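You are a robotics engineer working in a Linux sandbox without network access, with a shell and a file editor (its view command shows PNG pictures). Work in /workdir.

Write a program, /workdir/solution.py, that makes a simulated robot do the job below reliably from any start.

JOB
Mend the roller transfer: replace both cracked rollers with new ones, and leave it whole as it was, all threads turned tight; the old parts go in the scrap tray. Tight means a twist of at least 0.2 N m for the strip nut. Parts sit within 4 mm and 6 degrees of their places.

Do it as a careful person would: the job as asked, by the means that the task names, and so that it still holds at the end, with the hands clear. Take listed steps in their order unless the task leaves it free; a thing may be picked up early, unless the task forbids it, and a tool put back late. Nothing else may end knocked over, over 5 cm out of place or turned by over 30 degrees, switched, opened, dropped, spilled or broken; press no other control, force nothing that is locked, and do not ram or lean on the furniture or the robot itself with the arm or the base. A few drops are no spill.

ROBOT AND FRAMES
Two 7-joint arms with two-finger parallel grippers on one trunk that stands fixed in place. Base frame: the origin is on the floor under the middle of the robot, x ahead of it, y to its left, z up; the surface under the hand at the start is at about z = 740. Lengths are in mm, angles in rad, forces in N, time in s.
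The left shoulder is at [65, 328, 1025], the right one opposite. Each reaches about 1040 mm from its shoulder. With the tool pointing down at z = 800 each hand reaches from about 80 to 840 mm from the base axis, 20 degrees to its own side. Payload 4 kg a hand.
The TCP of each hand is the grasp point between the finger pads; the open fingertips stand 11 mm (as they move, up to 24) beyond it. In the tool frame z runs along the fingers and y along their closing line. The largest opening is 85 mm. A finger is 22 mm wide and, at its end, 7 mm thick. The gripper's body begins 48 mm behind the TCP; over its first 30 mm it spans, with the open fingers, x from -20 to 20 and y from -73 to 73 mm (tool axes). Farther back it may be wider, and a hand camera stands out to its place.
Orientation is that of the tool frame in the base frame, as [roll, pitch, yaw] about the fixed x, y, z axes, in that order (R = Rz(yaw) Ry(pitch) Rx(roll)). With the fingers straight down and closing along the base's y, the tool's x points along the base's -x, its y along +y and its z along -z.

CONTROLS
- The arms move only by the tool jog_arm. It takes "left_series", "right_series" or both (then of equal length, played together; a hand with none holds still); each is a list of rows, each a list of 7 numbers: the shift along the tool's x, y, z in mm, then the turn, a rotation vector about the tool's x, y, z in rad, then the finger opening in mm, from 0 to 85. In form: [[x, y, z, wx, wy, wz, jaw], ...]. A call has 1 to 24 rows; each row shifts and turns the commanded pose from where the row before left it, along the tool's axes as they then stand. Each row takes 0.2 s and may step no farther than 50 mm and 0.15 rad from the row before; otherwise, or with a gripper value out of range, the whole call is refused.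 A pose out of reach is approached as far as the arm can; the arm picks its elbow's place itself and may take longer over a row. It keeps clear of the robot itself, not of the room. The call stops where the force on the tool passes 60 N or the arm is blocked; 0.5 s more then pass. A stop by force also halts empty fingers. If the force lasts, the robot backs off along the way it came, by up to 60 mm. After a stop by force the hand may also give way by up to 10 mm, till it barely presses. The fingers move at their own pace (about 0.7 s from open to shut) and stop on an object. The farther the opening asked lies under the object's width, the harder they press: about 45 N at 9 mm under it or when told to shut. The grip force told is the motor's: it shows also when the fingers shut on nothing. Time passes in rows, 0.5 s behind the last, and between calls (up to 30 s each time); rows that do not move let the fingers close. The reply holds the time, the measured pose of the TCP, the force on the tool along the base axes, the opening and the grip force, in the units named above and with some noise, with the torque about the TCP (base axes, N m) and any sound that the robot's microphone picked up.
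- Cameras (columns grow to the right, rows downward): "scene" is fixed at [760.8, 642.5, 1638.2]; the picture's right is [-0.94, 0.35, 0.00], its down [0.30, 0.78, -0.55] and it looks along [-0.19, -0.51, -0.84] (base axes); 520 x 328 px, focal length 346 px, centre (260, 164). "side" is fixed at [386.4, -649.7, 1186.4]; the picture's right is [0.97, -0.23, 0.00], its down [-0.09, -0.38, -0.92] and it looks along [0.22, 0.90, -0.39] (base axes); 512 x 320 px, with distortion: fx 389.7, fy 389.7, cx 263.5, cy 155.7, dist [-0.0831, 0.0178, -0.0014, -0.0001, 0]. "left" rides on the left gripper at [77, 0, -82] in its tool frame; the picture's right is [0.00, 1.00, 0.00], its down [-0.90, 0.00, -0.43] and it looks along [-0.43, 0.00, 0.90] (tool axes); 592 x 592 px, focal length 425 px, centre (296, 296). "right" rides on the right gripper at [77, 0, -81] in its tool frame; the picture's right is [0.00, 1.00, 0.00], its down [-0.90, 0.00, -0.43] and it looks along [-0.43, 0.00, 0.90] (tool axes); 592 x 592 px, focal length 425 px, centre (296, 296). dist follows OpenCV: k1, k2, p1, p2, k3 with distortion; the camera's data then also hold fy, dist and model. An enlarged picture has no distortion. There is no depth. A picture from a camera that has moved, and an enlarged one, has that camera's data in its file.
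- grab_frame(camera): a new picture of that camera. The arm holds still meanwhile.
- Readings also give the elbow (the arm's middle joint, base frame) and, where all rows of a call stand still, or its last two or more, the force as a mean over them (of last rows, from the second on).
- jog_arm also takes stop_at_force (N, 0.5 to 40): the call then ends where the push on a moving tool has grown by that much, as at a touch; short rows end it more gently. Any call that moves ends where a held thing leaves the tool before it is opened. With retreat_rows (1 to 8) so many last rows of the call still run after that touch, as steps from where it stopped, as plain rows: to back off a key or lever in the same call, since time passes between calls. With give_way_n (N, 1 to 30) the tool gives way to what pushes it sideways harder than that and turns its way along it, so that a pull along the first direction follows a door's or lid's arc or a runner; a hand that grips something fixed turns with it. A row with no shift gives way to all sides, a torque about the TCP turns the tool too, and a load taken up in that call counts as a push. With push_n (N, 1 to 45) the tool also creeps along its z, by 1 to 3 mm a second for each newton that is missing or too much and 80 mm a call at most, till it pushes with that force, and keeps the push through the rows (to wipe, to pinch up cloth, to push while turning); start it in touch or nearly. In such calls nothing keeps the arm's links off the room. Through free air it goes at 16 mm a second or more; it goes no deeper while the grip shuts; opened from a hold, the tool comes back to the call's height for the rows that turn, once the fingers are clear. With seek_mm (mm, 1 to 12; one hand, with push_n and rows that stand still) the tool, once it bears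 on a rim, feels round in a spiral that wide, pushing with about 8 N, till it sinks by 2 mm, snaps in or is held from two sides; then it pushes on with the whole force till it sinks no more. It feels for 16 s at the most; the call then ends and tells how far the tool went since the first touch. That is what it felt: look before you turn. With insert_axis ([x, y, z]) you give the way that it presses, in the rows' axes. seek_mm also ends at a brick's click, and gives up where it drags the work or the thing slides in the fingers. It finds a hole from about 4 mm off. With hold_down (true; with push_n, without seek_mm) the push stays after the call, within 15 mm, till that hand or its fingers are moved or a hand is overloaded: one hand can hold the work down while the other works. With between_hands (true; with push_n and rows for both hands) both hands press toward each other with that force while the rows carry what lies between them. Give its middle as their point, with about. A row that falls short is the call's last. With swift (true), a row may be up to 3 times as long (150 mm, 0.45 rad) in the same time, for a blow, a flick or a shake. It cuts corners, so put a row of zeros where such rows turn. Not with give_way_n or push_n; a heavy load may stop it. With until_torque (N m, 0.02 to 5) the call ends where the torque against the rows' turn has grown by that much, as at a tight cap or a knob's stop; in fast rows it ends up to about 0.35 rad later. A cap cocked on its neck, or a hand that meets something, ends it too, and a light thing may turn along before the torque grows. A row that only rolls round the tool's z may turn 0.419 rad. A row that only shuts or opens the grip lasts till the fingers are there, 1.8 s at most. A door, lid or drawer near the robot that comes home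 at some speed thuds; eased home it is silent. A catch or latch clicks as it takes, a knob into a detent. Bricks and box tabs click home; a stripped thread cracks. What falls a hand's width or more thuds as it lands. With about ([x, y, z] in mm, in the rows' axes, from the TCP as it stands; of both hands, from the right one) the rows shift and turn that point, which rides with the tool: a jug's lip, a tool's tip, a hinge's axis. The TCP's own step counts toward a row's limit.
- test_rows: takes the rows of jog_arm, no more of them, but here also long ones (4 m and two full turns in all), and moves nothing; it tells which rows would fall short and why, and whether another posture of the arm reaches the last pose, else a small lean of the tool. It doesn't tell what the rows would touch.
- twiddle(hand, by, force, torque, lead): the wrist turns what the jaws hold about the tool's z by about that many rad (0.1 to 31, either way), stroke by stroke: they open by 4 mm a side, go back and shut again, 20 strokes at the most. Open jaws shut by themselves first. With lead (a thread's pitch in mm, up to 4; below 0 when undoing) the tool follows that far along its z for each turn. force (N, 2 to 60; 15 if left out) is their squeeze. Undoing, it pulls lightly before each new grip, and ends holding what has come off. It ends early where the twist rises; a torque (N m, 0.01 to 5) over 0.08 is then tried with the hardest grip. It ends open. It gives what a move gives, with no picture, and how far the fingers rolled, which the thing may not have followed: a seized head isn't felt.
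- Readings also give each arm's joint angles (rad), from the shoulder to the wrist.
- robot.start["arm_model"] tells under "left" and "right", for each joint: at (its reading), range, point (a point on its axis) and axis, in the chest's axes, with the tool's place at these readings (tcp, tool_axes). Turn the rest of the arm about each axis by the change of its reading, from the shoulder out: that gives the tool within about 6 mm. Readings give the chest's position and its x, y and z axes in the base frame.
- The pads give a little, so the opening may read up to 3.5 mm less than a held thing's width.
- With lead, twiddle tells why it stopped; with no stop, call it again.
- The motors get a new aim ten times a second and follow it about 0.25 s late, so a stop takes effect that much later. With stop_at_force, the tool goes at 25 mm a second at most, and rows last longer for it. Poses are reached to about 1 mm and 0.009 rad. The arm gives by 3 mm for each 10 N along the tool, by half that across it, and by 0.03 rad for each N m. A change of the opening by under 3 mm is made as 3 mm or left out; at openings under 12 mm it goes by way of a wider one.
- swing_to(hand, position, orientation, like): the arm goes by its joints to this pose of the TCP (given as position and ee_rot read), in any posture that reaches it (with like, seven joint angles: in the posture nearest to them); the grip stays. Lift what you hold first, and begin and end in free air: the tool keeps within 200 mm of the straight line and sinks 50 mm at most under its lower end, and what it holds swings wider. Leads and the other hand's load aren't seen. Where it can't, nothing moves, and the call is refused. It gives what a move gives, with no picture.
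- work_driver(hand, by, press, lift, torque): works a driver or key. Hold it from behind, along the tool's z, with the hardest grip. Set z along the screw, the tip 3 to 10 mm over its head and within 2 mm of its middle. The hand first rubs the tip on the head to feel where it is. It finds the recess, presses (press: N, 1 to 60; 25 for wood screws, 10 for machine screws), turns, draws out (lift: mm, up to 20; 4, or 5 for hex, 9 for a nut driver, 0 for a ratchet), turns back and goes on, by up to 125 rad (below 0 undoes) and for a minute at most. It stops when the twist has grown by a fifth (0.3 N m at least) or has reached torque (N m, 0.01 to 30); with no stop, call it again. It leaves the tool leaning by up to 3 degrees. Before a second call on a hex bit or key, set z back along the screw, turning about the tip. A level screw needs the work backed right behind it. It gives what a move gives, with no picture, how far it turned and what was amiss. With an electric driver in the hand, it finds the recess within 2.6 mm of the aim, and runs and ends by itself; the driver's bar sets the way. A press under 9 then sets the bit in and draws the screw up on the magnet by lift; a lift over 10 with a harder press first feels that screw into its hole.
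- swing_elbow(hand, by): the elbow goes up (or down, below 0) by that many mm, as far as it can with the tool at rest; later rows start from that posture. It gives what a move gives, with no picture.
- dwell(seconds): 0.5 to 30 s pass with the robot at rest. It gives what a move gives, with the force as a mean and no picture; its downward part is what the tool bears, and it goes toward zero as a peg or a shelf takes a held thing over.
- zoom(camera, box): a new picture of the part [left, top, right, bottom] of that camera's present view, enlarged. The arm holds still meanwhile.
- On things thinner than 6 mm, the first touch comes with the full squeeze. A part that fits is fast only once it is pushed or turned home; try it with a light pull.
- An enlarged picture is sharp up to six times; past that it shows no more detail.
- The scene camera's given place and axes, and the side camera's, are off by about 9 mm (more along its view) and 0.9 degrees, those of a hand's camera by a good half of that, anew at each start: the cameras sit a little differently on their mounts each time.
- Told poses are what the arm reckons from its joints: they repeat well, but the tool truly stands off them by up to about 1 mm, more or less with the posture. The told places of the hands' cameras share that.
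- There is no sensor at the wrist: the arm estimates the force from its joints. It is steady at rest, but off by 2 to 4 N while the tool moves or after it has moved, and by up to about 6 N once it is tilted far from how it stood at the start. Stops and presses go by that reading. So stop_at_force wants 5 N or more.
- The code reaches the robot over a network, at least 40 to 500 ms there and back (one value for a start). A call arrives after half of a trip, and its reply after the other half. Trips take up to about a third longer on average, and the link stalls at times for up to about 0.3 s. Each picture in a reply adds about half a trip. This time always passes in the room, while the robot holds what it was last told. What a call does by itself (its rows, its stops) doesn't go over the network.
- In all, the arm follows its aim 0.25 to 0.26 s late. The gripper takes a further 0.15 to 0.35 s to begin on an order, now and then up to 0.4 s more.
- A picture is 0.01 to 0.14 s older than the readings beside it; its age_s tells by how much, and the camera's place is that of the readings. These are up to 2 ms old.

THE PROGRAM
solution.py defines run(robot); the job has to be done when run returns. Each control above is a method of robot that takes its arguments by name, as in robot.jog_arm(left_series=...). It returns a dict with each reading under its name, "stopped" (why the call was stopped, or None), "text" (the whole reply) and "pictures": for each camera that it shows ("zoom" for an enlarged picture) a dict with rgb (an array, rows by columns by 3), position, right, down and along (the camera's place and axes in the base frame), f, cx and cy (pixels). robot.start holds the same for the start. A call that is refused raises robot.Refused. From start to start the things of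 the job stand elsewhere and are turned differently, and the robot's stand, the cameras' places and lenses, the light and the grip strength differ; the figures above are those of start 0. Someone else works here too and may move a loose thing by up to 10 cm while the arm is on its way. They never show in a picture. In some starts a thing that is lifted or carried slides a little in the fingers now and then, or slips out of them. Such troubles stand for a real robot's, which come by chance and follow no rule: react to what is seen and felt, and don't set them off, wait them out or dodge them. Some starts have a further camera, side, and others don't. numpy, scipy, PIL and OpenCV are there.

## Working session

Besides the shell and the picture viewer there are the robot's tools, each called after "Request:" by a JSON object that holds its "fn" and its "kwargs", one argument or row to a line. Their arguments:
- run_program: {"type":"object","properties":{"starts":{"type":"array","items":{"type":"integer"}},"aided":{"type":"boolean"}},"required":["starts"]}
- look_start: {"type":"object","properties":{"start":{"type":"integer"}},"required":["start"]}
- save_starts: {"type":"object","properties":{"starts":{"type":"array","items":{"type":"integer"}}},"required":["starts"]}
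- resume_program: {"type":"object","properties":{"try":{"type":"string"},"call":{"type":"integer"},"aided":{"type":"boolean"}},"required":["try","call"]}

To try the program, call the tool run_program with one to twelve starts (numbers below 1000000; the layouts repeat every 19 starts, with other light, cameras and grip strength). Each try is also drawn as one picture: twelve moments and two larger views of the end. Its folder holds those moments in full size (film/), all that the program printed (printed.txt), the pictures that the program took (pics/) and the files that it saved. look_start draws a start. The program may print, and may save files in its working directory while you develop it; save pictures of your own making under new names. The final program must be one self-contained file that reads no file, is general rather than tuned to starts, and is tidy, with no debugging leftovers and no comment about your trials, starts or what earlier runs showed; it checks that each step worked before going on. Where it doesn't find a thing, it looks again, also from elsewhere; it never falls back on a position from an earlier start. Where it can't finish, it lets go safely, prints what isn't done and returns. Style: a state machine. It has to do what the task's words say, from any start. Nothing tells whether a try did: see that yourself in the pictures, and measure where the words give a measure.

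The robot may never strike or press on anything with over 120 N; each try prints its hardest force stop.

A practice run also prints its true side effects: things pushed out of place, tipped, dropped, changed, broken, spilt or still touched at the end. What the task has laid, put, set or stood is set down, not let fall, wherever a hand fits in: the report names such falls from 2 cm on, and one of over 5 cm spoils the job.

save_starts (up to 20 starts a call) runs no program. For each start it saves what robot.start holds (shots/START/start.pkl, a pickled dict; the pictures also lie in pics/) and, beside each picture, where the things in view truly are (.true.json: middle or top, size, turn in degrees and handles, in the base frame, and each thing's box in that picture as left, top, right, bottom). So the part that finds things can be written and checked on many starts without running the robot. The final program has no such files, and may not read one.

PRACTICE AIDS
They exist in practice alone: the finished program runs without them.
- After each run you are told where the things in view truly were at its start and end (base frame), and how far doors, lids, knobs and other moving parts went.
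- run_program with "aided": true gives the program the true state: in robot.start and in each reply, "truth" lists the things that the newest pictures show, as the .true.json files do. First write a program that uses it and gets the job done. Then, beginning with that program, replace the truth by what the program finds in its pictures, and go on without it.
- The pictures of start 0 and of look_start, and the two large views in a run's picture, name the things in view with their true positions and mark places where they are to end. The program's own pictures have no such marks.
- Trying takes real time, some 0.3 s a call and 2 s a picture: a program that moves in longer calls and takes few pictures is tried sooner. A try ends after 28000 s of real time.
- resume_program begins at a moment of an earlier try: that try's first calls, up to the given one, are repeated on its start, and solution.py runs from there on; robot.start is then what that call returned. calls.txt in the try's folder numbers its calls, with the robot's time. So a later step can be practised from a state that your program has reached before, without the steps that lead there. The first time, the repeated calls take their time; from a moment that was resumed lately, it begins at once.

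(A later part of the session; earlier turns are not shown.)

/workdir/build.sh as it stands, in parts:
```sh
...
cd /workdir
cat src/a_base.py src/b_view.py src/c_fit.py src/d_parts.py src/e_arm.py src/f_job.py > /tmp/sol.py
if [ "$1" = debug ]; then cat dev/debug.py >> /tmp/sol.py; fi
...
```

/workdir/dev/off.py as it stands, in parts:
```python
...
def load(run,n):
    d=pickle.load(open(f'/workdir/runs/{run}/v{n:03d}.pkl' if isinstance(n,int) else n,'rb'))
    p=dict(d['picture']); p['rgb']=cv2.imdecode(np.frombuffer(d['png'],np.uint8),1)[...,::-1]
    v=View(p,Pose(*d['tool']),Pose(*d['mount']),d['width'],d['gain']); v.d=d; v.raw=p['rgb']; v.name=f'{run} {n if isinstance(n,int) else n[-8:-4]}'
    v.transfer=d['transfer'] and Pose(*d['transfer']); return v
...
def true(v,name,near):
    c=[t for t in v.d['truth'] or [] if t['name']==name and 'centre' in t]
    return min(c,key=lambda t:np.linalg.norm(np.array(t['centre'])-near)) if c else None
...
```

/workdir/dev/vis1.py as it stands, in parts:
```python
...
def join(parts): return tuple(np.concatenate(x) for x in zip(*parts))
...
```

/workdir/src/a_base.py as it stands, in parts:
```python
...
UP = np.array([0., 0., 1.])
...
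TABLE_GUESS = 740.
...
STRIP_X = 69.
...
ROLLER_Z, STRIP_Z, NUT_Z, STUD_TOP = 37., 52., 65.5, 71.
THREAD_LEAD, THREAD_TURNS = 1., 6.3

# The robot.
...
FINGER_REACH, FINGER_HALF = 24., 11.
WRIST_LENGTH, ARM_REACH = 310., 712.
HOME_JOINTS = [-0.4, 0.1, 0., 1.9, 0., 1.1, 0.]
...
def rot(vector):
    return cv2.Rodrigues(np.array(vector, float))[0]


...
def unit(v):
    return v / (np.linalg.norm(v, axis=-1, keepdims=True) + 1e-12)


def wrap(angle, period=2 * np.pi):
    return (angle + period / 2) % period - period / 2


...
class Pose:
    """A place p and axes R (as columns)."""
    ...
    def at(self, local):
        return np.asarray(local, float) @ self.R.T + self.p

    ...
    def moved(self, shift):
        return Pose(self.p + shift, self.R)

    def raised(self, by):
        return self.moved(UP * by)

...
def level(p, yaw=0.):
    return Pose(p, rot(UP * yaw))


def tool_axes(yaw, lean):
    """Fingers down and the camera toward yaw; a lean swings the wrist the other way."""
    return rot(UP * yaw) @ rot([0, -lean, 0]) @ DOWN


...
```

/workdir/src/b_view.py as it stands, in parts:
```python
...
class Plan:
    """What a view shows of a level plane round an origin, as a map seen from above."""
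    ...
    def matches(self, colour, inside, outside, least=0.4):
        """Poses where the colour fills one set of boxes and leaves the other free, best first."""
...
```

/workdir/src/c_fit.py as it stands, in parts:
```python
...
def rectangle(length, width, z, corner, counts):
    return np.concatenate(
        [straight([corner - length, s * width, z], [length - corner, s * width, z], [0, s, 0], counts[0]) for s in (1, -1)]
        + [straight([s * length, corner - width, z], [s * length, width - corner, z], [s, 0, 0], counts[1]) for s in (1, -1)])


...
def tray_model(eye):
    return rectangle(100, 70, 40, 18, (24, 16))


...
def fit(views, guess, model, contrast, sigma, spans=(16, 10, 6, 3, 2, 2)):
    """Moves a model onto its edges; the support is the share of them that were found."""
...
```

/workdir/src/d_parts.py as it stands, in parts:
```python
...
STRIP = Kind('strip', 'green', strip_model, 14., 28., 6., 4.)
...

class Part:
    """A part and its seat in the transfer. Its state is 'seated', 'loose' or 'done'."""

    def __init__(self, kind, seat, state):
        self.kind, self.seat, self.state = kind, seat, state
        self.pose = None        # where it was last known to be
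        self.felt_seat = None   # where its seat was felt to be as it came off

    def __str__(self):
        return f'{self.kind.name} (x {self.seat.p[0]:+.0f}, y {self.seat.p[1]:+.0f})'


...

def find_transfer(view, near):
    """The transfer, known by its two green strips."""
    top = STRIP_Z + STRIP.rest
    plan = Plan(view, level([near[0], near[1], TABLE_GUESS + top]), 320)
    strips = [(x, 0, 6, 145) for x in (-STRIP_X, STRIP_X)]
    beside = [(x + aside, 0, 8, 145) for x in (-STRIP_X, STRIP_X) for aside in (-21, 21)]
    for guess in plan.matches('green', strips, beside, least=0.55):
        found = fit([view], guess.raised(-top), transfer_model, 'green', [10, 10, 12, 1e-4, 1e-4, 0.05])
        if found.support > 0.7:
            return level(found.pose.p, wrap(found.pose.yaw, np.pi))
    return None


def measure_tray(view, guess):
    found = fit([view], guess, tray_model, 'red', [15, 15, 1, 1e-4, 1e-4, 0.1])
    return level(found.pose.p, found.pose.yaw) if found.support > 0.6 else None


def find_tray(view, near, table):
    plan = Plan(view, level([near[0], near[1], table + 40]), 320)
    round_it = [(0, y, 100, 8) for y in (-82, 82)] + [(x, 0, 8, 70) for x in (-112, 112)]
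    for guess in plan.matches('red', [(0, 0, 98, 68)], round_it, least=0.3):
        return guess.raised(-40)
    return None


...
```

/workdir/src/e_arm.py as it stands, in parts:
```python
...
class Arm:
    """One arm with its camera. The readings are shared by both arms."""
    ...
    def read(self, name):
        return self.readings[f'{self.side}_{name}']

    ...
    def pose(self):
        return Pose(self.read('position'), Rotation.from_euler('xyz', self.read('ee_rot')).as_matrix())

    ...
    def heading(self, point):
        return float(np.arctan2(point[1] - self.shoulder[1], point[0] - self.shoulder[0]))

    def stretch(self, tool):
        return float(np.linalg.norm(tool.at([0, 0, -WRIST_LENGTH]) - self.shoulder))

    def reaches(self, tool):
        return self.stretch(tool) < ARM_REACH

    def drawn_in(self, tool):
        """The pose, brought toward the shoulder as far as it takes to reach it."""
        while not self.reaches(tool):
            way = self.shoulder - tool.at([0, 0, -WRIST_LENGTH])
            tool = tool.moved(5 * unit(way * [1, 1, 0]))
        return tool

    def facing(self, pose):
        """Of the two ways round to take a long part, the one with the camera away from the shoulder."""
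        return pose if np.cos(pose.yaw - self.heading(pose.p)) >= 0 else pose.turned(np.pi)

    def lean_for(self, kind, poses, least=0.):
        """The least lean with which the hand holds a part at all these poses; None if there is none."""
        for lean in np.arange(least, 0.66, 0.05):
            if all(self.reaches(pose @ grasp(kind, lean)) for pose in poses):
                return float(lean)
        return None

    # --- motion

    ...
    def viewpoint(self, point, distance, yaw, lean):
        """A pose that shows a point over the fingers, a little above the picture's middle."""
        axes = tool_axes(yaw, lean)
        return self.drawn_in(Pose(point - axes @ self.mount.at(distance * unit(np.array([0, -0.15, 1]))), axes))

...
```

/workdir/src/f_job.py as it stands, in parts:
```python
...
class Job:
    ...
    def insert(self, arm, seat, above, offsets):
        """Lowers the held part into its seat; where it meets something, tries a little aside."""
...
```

View /workdir/v/t.png

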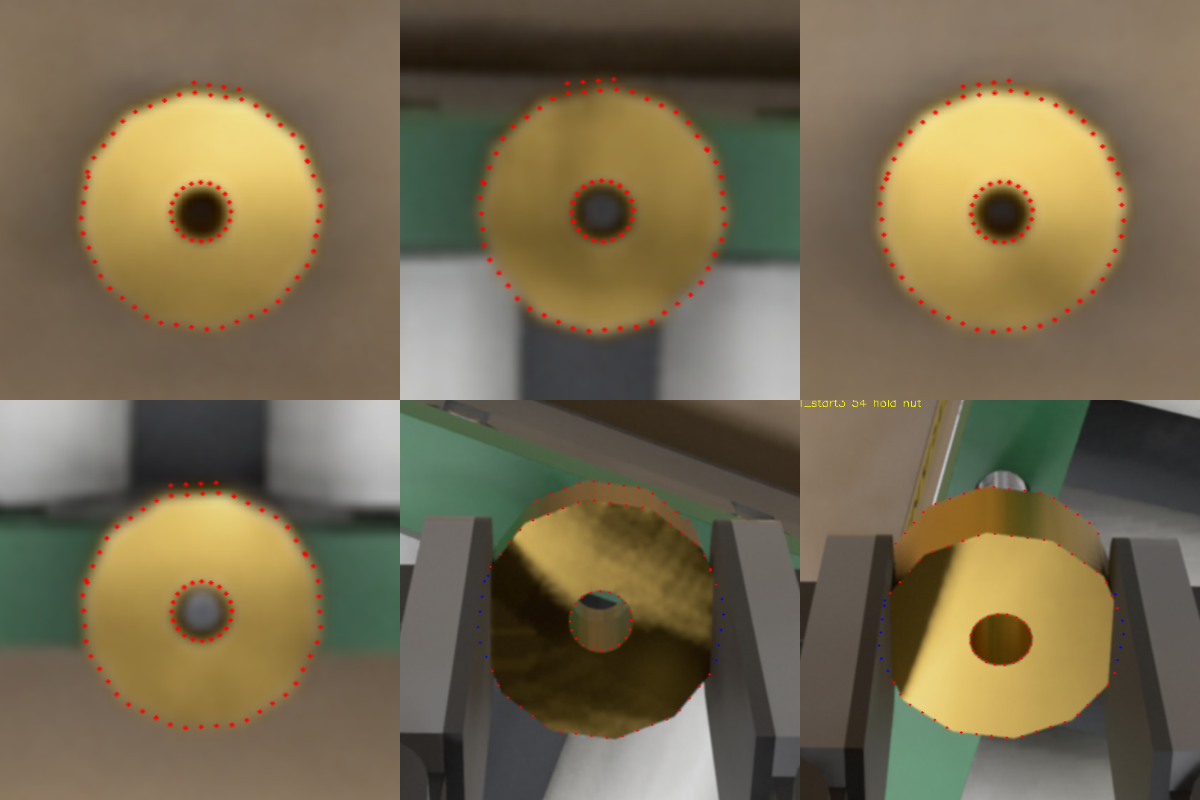

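```bash
cd /workdir && python3 - <<'E'
import json,glob,numpy as np
for s in range(19):
    T=json.load(open(glob.glob(f'shots/{s}/pics/*scene.true.json')[0]))['things']
    st=[t['centre'] for t in T if t['name']=='guide strip']; c=np.mean(st,0)
    tr=[t for t in T if 'tray' in t['name'] and 'centre' in t]
    oth=[(t['name'],t.get('centre')) for t in T if t['name'] not in('guide strip','white roller','cracked roller','strip nut','scrap tray')]
    print(s,c[:2],[(np.array(t['centre'][:2])-c[:2],t['yaw']) for t in tr],oth[:3])
E
```

```text
0 [620. 150.] [(array([-69., 320.]), -103.0)] []
1 [620. -50.] [(array([-23., 309.]), -67.0)] []
2 [570.  50.] [(array([-59., 311.]), -60.0)] []
3 [670.   0.] [(array([-30., 337.]), -101.0)] []
4 [570.  50.] [(array([-28., 306.]), -71.0)] [('leaflet', [891.0, 125.0, 873.0])]
5 [620.   0.] [(array([-85., 281.]), -55.0)] []
6 [570. -50.] [(array([-72., 336.]), -122.0)] []
7 [620. 100.] [(array([ 69., 302.]), -85.0)] []
8 [570.  50.] [(array([-92., 250.]), -79.0)] [('leaflet', [854.0, 2.0, 873.0])]
9 [570. 150.] [(array([  0., 320.]), -71.0)] []
10 [570.   0.] [(array([ 51., 309.]), -61.0)] [('leaflet', [900.0, -98.0, 873.0])]
11 [670. 100.] [(array([-18., 309.]), -94.0)] []
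12 [620. -50.] [(array([-63., 318.]), -121.0)] []
13 [570.  50.] [(array([ 71., 312.]), -71.0)] []
14 [570. -50.] [(array([ 39., 290.]), -79.0)] []
15 [570.  50.] [(array([ 69., 346.]), -56.0)] []
16 [670.  50.] [] []
17 [570. -50.] [(array([-49., 343.]), -64.0)] []
18 [570. -50.] [(array([116., 306.]), -100.0)] []
```

View /workdir/v/scenes_a.png

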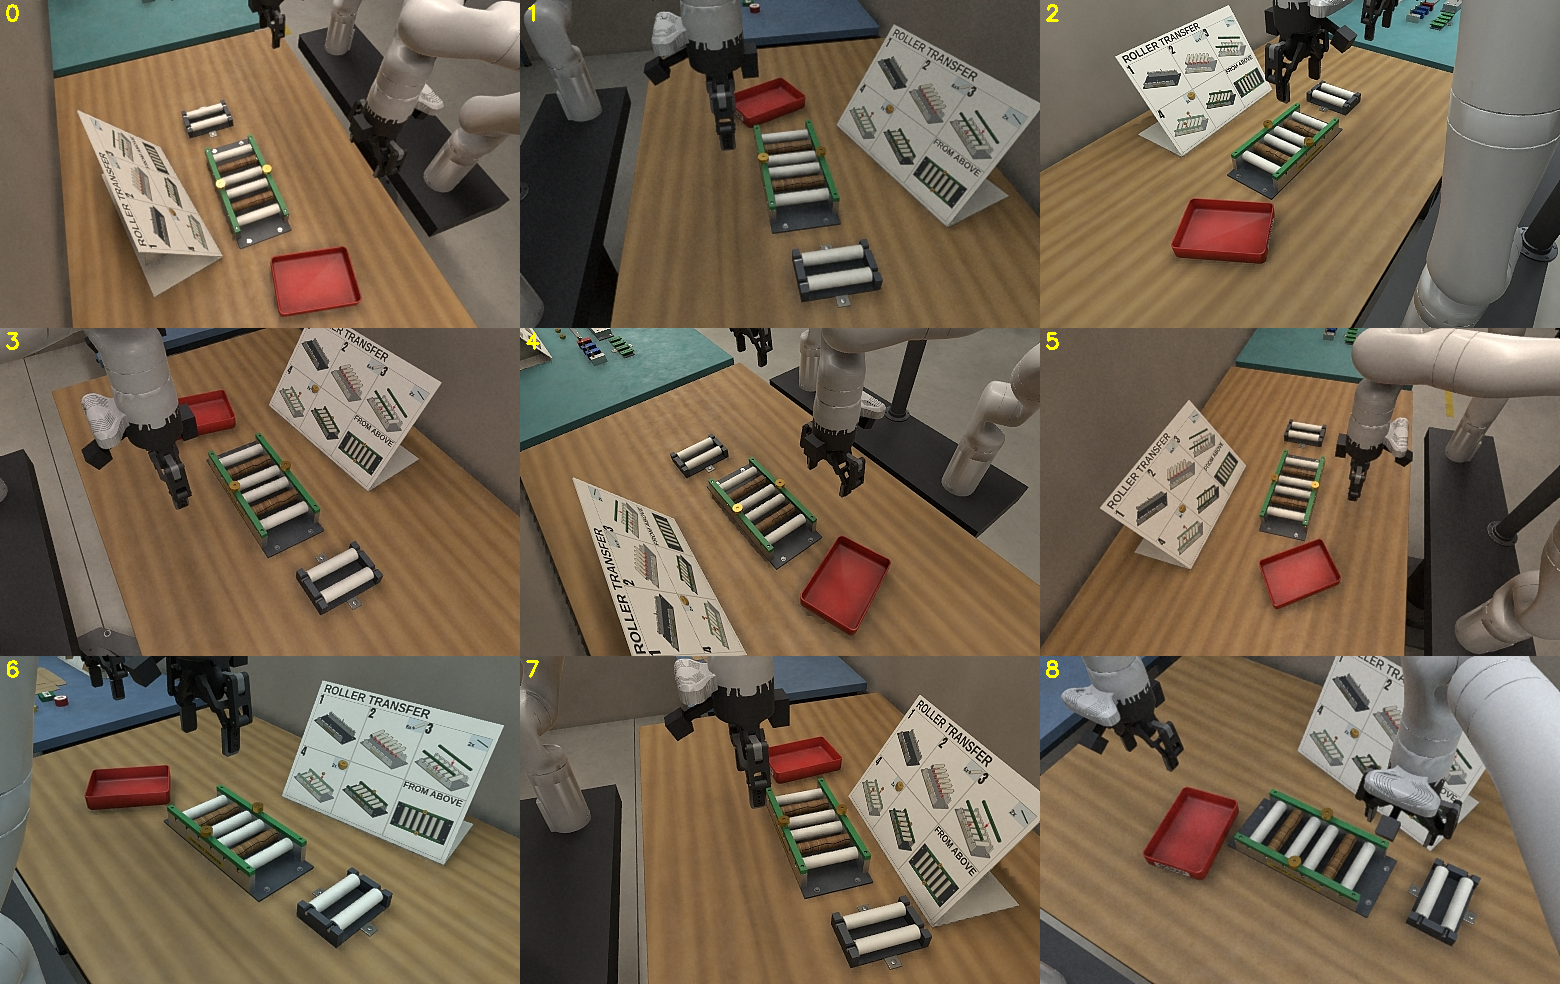

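```bash
cd /workdir && python3 - <<'E'
import re
def sub(path, old, new, count=1):
    s=open(path).read()
    assert s.count(old)>=1, (path, old)
    open(path,'w').write(s.replace(old,new,count))
A='src/a_base.py'; B='src/b_view.py'; D='src/d_parts.py'; E='src/e_arm.py'; F='src/f_job.py'
sub(A,"WRIST_LENGTH, ARM_REACH = 310., 712.","UPPER_ARM, FOREARM, WRIST_LENGTH = 421., 314., 310.\nLEAST_SPAN, MOST_SPAN = 280., 712.   # from the shoulder to the wrist")
sub(E,'''    def stretch(self, tool):
        return float(np.linalg.norm(tool.at([0, 0, -WRIST_LENGTH]) - self.shoulder))

    def reaches(self, tool):
        return self.stretch(tool) < ARM_REACH

    def drawn_in(self, tool):
        """The pose, brought toward the shoulder as far as it takes to reach it."""
        while not self.reaches(tool):
            way = self.shoulder - tool.at([0, 0, -WRIST_LENGTH])
            tool = tool.moved(5 * unit(way * [1, 1, 0]))
        return tool
''','''    def reaches(self, tool):
        """Whether the arm gets there with its elbow up and its wrist bent downward."""
        way = tool.at([0, 0, -WRIST_LENGTH]) - self.shoulder
        span = np.linalg.norm(way)
        if not LEAST_SPAN < span < MOST_SPAN:
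            return False
        across = unit(np.cross(UP, way))
        droop = np.arccos((span ** 2 + FOREARM ** 2 - UPPER_ARM ** 2) / (2 * span * FOREARM))
        forearm, fingers = rot(across * droop) @ unit(way), tool.R[:, 2]
        return np.cross(forearm, fingers) @ across > 0.25 and forearm @ fingers > -0.37

    def within_reach(self, tool):
        """The pose, shifted toward or away from the shoulder as far as it takes to reach it."""
        way = (tool.at([0, 0, -WRIST_LENGTH]) - self.shoulder) * [1, 1, 0]
        poses = [tool.moved(t * (500 * unit(way) - way)) for t in np.linspace(0, 1, 60)]
        return next(filter(self.reaches, poses), poses[-1])

    @property
    def wrist_flipped(self):
        joints = self.read('joint angles')
        return abs(joints[4]) > 2 or joints[5] < 0
''')
for p in (E,F):
    s=open(p).read().replace('drawn_in','within_reach'); open(p,'w').write(s)

sub(D,'''def find_transfer(view, near):
    """The transfer, known by its two green strips."""
    top = STRIP_Z + STRIP.rest
    plan = Plan(view, level([near[0], near[1], TABLE_GUESS + top]), 320)
    strips = [(x, 0, 6, 145) for x in (-STRIP_X, STRIP_X)]
    beside = [(x + aside, 0, 8, 145) for x in (-STRIP_X, STRIP_X) for aside in (-21, 21)]
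    for guess in plan.matches('green', strips, beside, least=0.55):
        found = fit([view], guess.raised(-top), transfer_model, 'green', [10, 10, 12, 1e-4, 1e-4, 0.05])
        if found.support > 0.7:
            return level(found.pose.p, wrap(found.pose.yaw, np.pi))
    return None


def measure_tray(view, guess):
    found = fit([view], guess, tray_model, 'red', [15, 15, 1, 1e-4, 1e-4, 0.1])
    return level(found.pose.p, found.pose.yaw) if found.support > 0.6 else None


def find_tray(view, near, table):
    plan = Plan(view, level([near[0], near[1], table + 40]), 320)
    round_it = [(0, y, 100, 8) for y in (-82, 82)] + [(x, 0, 8, 70) for x in (-112, 112)]
    for guess in plan.matches('red', [(0, 0, 98, 68)], round_it, least=0.3):
        return guess.raised(-40)
    return None
''','''def spot_transfer(view, near):
    """Rough poses of the transfer, known by its two green strips."""
    top = STRIP_Z + STRIP.rest
    strips = [(x, 0, 6, 145) for x in (-STRIP_X, STRIP_X)]
    beside = [(x + aside, 0, 8, 145) for x in (-STRIP_X, STRIP_X) for aside in (-21, 21)]
    found = Plan(view, level(near + UP * top), 320).matches('green', strips, beside, least=0.3)
    return [pose.raised(-top) for pose in found]


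def measure_transfer(view, guess):
    found = fit([view], guess, transfer_model, 'green', [10, 10, 12, 1e-4, 1e-4, 0.05])
    return level(found.pose.p, wrap(found.pose.yaw, np.pi)) if found.support > 0.7 else None


def spot_tray(view, near):
    round_it = [(0, y, 100, 8) for y in (-82, 82)] + [(x, 0, 8, 70) for x in (-112, 112)]
    found = Plan(view, level(near + UP * TRAY_RIM), 320).matches('red', [(0, 0, 98, 68)], round_it, least=0.3)
    return [pose.raised(-TRAY_RIM) for pose in found]


def measure_tray(view, guess):
    found = fit([view], guess, tray_model, 'red', [15, 15, 1, 1e-4, 1e-4, 0.1])
    return level(found.pose.p, found.pose.yaw) if found.support > 0.6 else None
''')
sub(A,"THREAD_LEAD, THREAD_TURNS = 1., 6.3","THREAD_LEAD, THREAD_TURNS = 1., 6.3\nTRAY_FLOOR, TRAY_RIM = 4., 40.")
sub('src/c_fit.py',"rectangle(100, 70, 40, 18","rectangle(100, 70, TRAY_RIM, 18")
sub(D,'''class Part:
    """A part and its seat in the transfer. Its state is 'seated', 'loose' or 'done'."""''','''class Part:
    """A part and its seat in the transfer. Its state is 'seated', 'loose', 'parked' or 'done'."""''')
E
python3 - <<'E'
exec(open('/workdir/dev/off.py').read())
sys.path.insert(0,'/workdir/dev'); from kin import Kin
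S=pickle.load(open('/workdir/shots/3/start.pkl','rb'))
class R: start=S
for side in ('left','right'):
  arm=Arm(R,side,dict(S)); K=Kin(S['arm_model'][side],np.array(S['chest position']))
  for X,Y in ((570,150),(570,-50),(670,100),(670,0),(620,150),(620,-50)):
    mid=np.array([X,Y,792.]); out=[]
    for turn,lean,dist in ((0,.45,310),(1.3,.7,270),(1.3,0,260),(0,0,250),(-1.3,0,260),(-1.3,.7,270)):
        ax=tool_axes(arm.heading(mid)+turn,lean); raw=Pose(mid-ax@arm.mount.at(dist*unit(np.array([0,-.15,1]))),ax)
        p=arm.viewpoint(mid,dist,arm.heading(mid)+turn,lean)
        h=arm.heading(p.at([0,0,-310]))
        q0=np.array([-h,.1,0,1.9,0,1.1,0]); q,e=K.ik(p.p,p.R,q0,pref=q0)
        out.append('%3.0f q4 %.1f q5 %+.1f q6 %.2f'%(np.linalg.norm(p.p-raw.p),q[3],q[4],q[5]))
    print(side[0],X,Y,' | '.join(out))
E
```

```text
l 570 150   0 q4 2.0 q5 -0.0 q6 0.55 |   0 q4 1.4 q5 +0.1 q6 1.14 |   0 q4 1.3 q5 -0.2 q6 1.26 |   0 q4 1.3 q5 -0.0 q6 1.21 |   0 q4 1.3 q5 +0.2 q6 1.26 |   0 q4 1.4 q5 -0.1 q6 1.14
l 570 -50   0 q4 1.7 q5 -0.0 q6 0.62 |   0 q4 1.0 q5 +0.1 q6 1.30 |   0 q4 0.8 q5 -0.2 q6 1.49 |   0 q4 0.8 q5 -0.0 q6 1.45 |   0 q4 0.8 q5 +0.1 q6 1.49 |   0 q4 1.0 q5 -0.1 q6 1.30
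l 670 100   0 q4 1.7 q5 -0.0 q6 0.64 |   0 q4 1.0 q5 +0.1 q6 1.34 |   0 q4 0.7 q5 -0.2 q6 1.55 |   0 q4 0.7 q5 -0.0 q6 1.50 |   0 q4 0.7 q5 +0.1 q6 1.55 |   0 q4 0.9 q5 -0.2 q6 1.34
l 670 0   0 q4 1.5 q5 -0.0 q6 0.70 |   0 q4 0.7 q5 +0.2 q6 1.46 |  26 q4 0.5 q5 -0.2 q6 1.62 |  19 q4 0.5 q5 -0.0 q6 1.60 |  26 q4 0.5 q5 +0.1 q6 1.62 |   0 q4 0.7 q5 -0.2 q6 1.46
l 620 150   0 q4 1.9 q5 -0.0 q6 0.58 |   0 q4 1.2 q5 +0.1 q6 1.21 |   0 q4 1.1 q5 -0.2 q6 1.36 |   0 q4 1.1 q5 -0.0 q6 1.31 |   0 q4 1.1 q5 +0.2 q6 1.36 |   0 q4 1.2 q5 -0.1 q6 1.21
l 620 -50   0 q4 1.6 q5 -0.0 q6 0.67 |   0 q4 0.8 q5 +0.2 q6 1.40 |   9 q4 0.5 q5 -0.2 q6 1.62 |   3 q4 0.5 q5 -0.0 q6 1.60 |   9 q4 0.5 q5 +0.1 q6 1.62 |   0 q4 0.8 q5 -0.2 q6 1.41
r 570 150   0 q4 1.5 q5 +0.3 q6 0.73 |   0 q4 0.6 q5 -0.2 q6 1.49 |  34 q4 0.5 q5 +0.2 q6 1.62 |  27 q4 0.5 q5 +0.1 q6 1.60 |  34 q4 0.5 q5 -0.0 q6 1.61 |   0 q4 0.6 q5 -1.0 q6 1.67
r 570 -50   0 q4 1.9 q5 +0.2 q6 0.58 |   0 q4 1.2 q5 -0.1 q6 1.20 |   0 q4 1.1 q5 +0.3 q6 1.36 |   0 q4 1.1 q5 +0.1 q6 1.30 |   0 q4 1.1 q5 -0.0 q6 1.33 |   0 q4 1.2 q5 -0.8 q6 1.46
r 670 100   0 q4 1.3 q5 +0.2 q6 0.79 |  31 q4 0.5 q5 -0.2 q6 1.53 |  79 q4 0.5 q5 +0.2 q6 1.62 |  74 q4 0.5 q5 +0.1 q6 1.59 |  79 q4 0.5 q5 -0.0 q6 1.62 |  31 q4 0.5 q5 +0.4 q6 1.54
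r 670 0   0 q4 1.5 q5 +0.2 q6 0.71 |   0 q4 0.7 q5 -0.2 q6 1.46 |  26 q4 0.5 q5 +0.2 q6 1.62 |  19 q4 0.5 q5 +0.1 q6 1.60 |  26 q4 0.5 q5 -0.1 q6 1.62 |   0 q4 0.7 q5 +0.4 q6 1.49
r 620 150   0 q4 1.3 q5 +0.3 q6 0.78 |  22 q4 0.5 q5 -0.2 q6 1.53 |  72 q4 0.5 q5 +0.2 q6 1.62 |  63 q4 0.5 q5 +0.1 q6 1.60 |  72 q4 0.6 q5 -0.0 q6 1.61 |  22 q4 0.5 q5 -1.0 q6 1.69
r 620 -50   0 q4 1.7 q5 +0.2 q6 0.62 |   0 q4 1.0 q5 -0.2 q6 1.28 |   0 q4 0.8 q5 +0.3 q6 1.47 |   0 q4 0.9 q5 +0.1 q6 1.42 |   0 q4 0.8 q5 -0.1 q6 1.45 |   0 q4 1.1 q5 +0.5 q6 1.34
```

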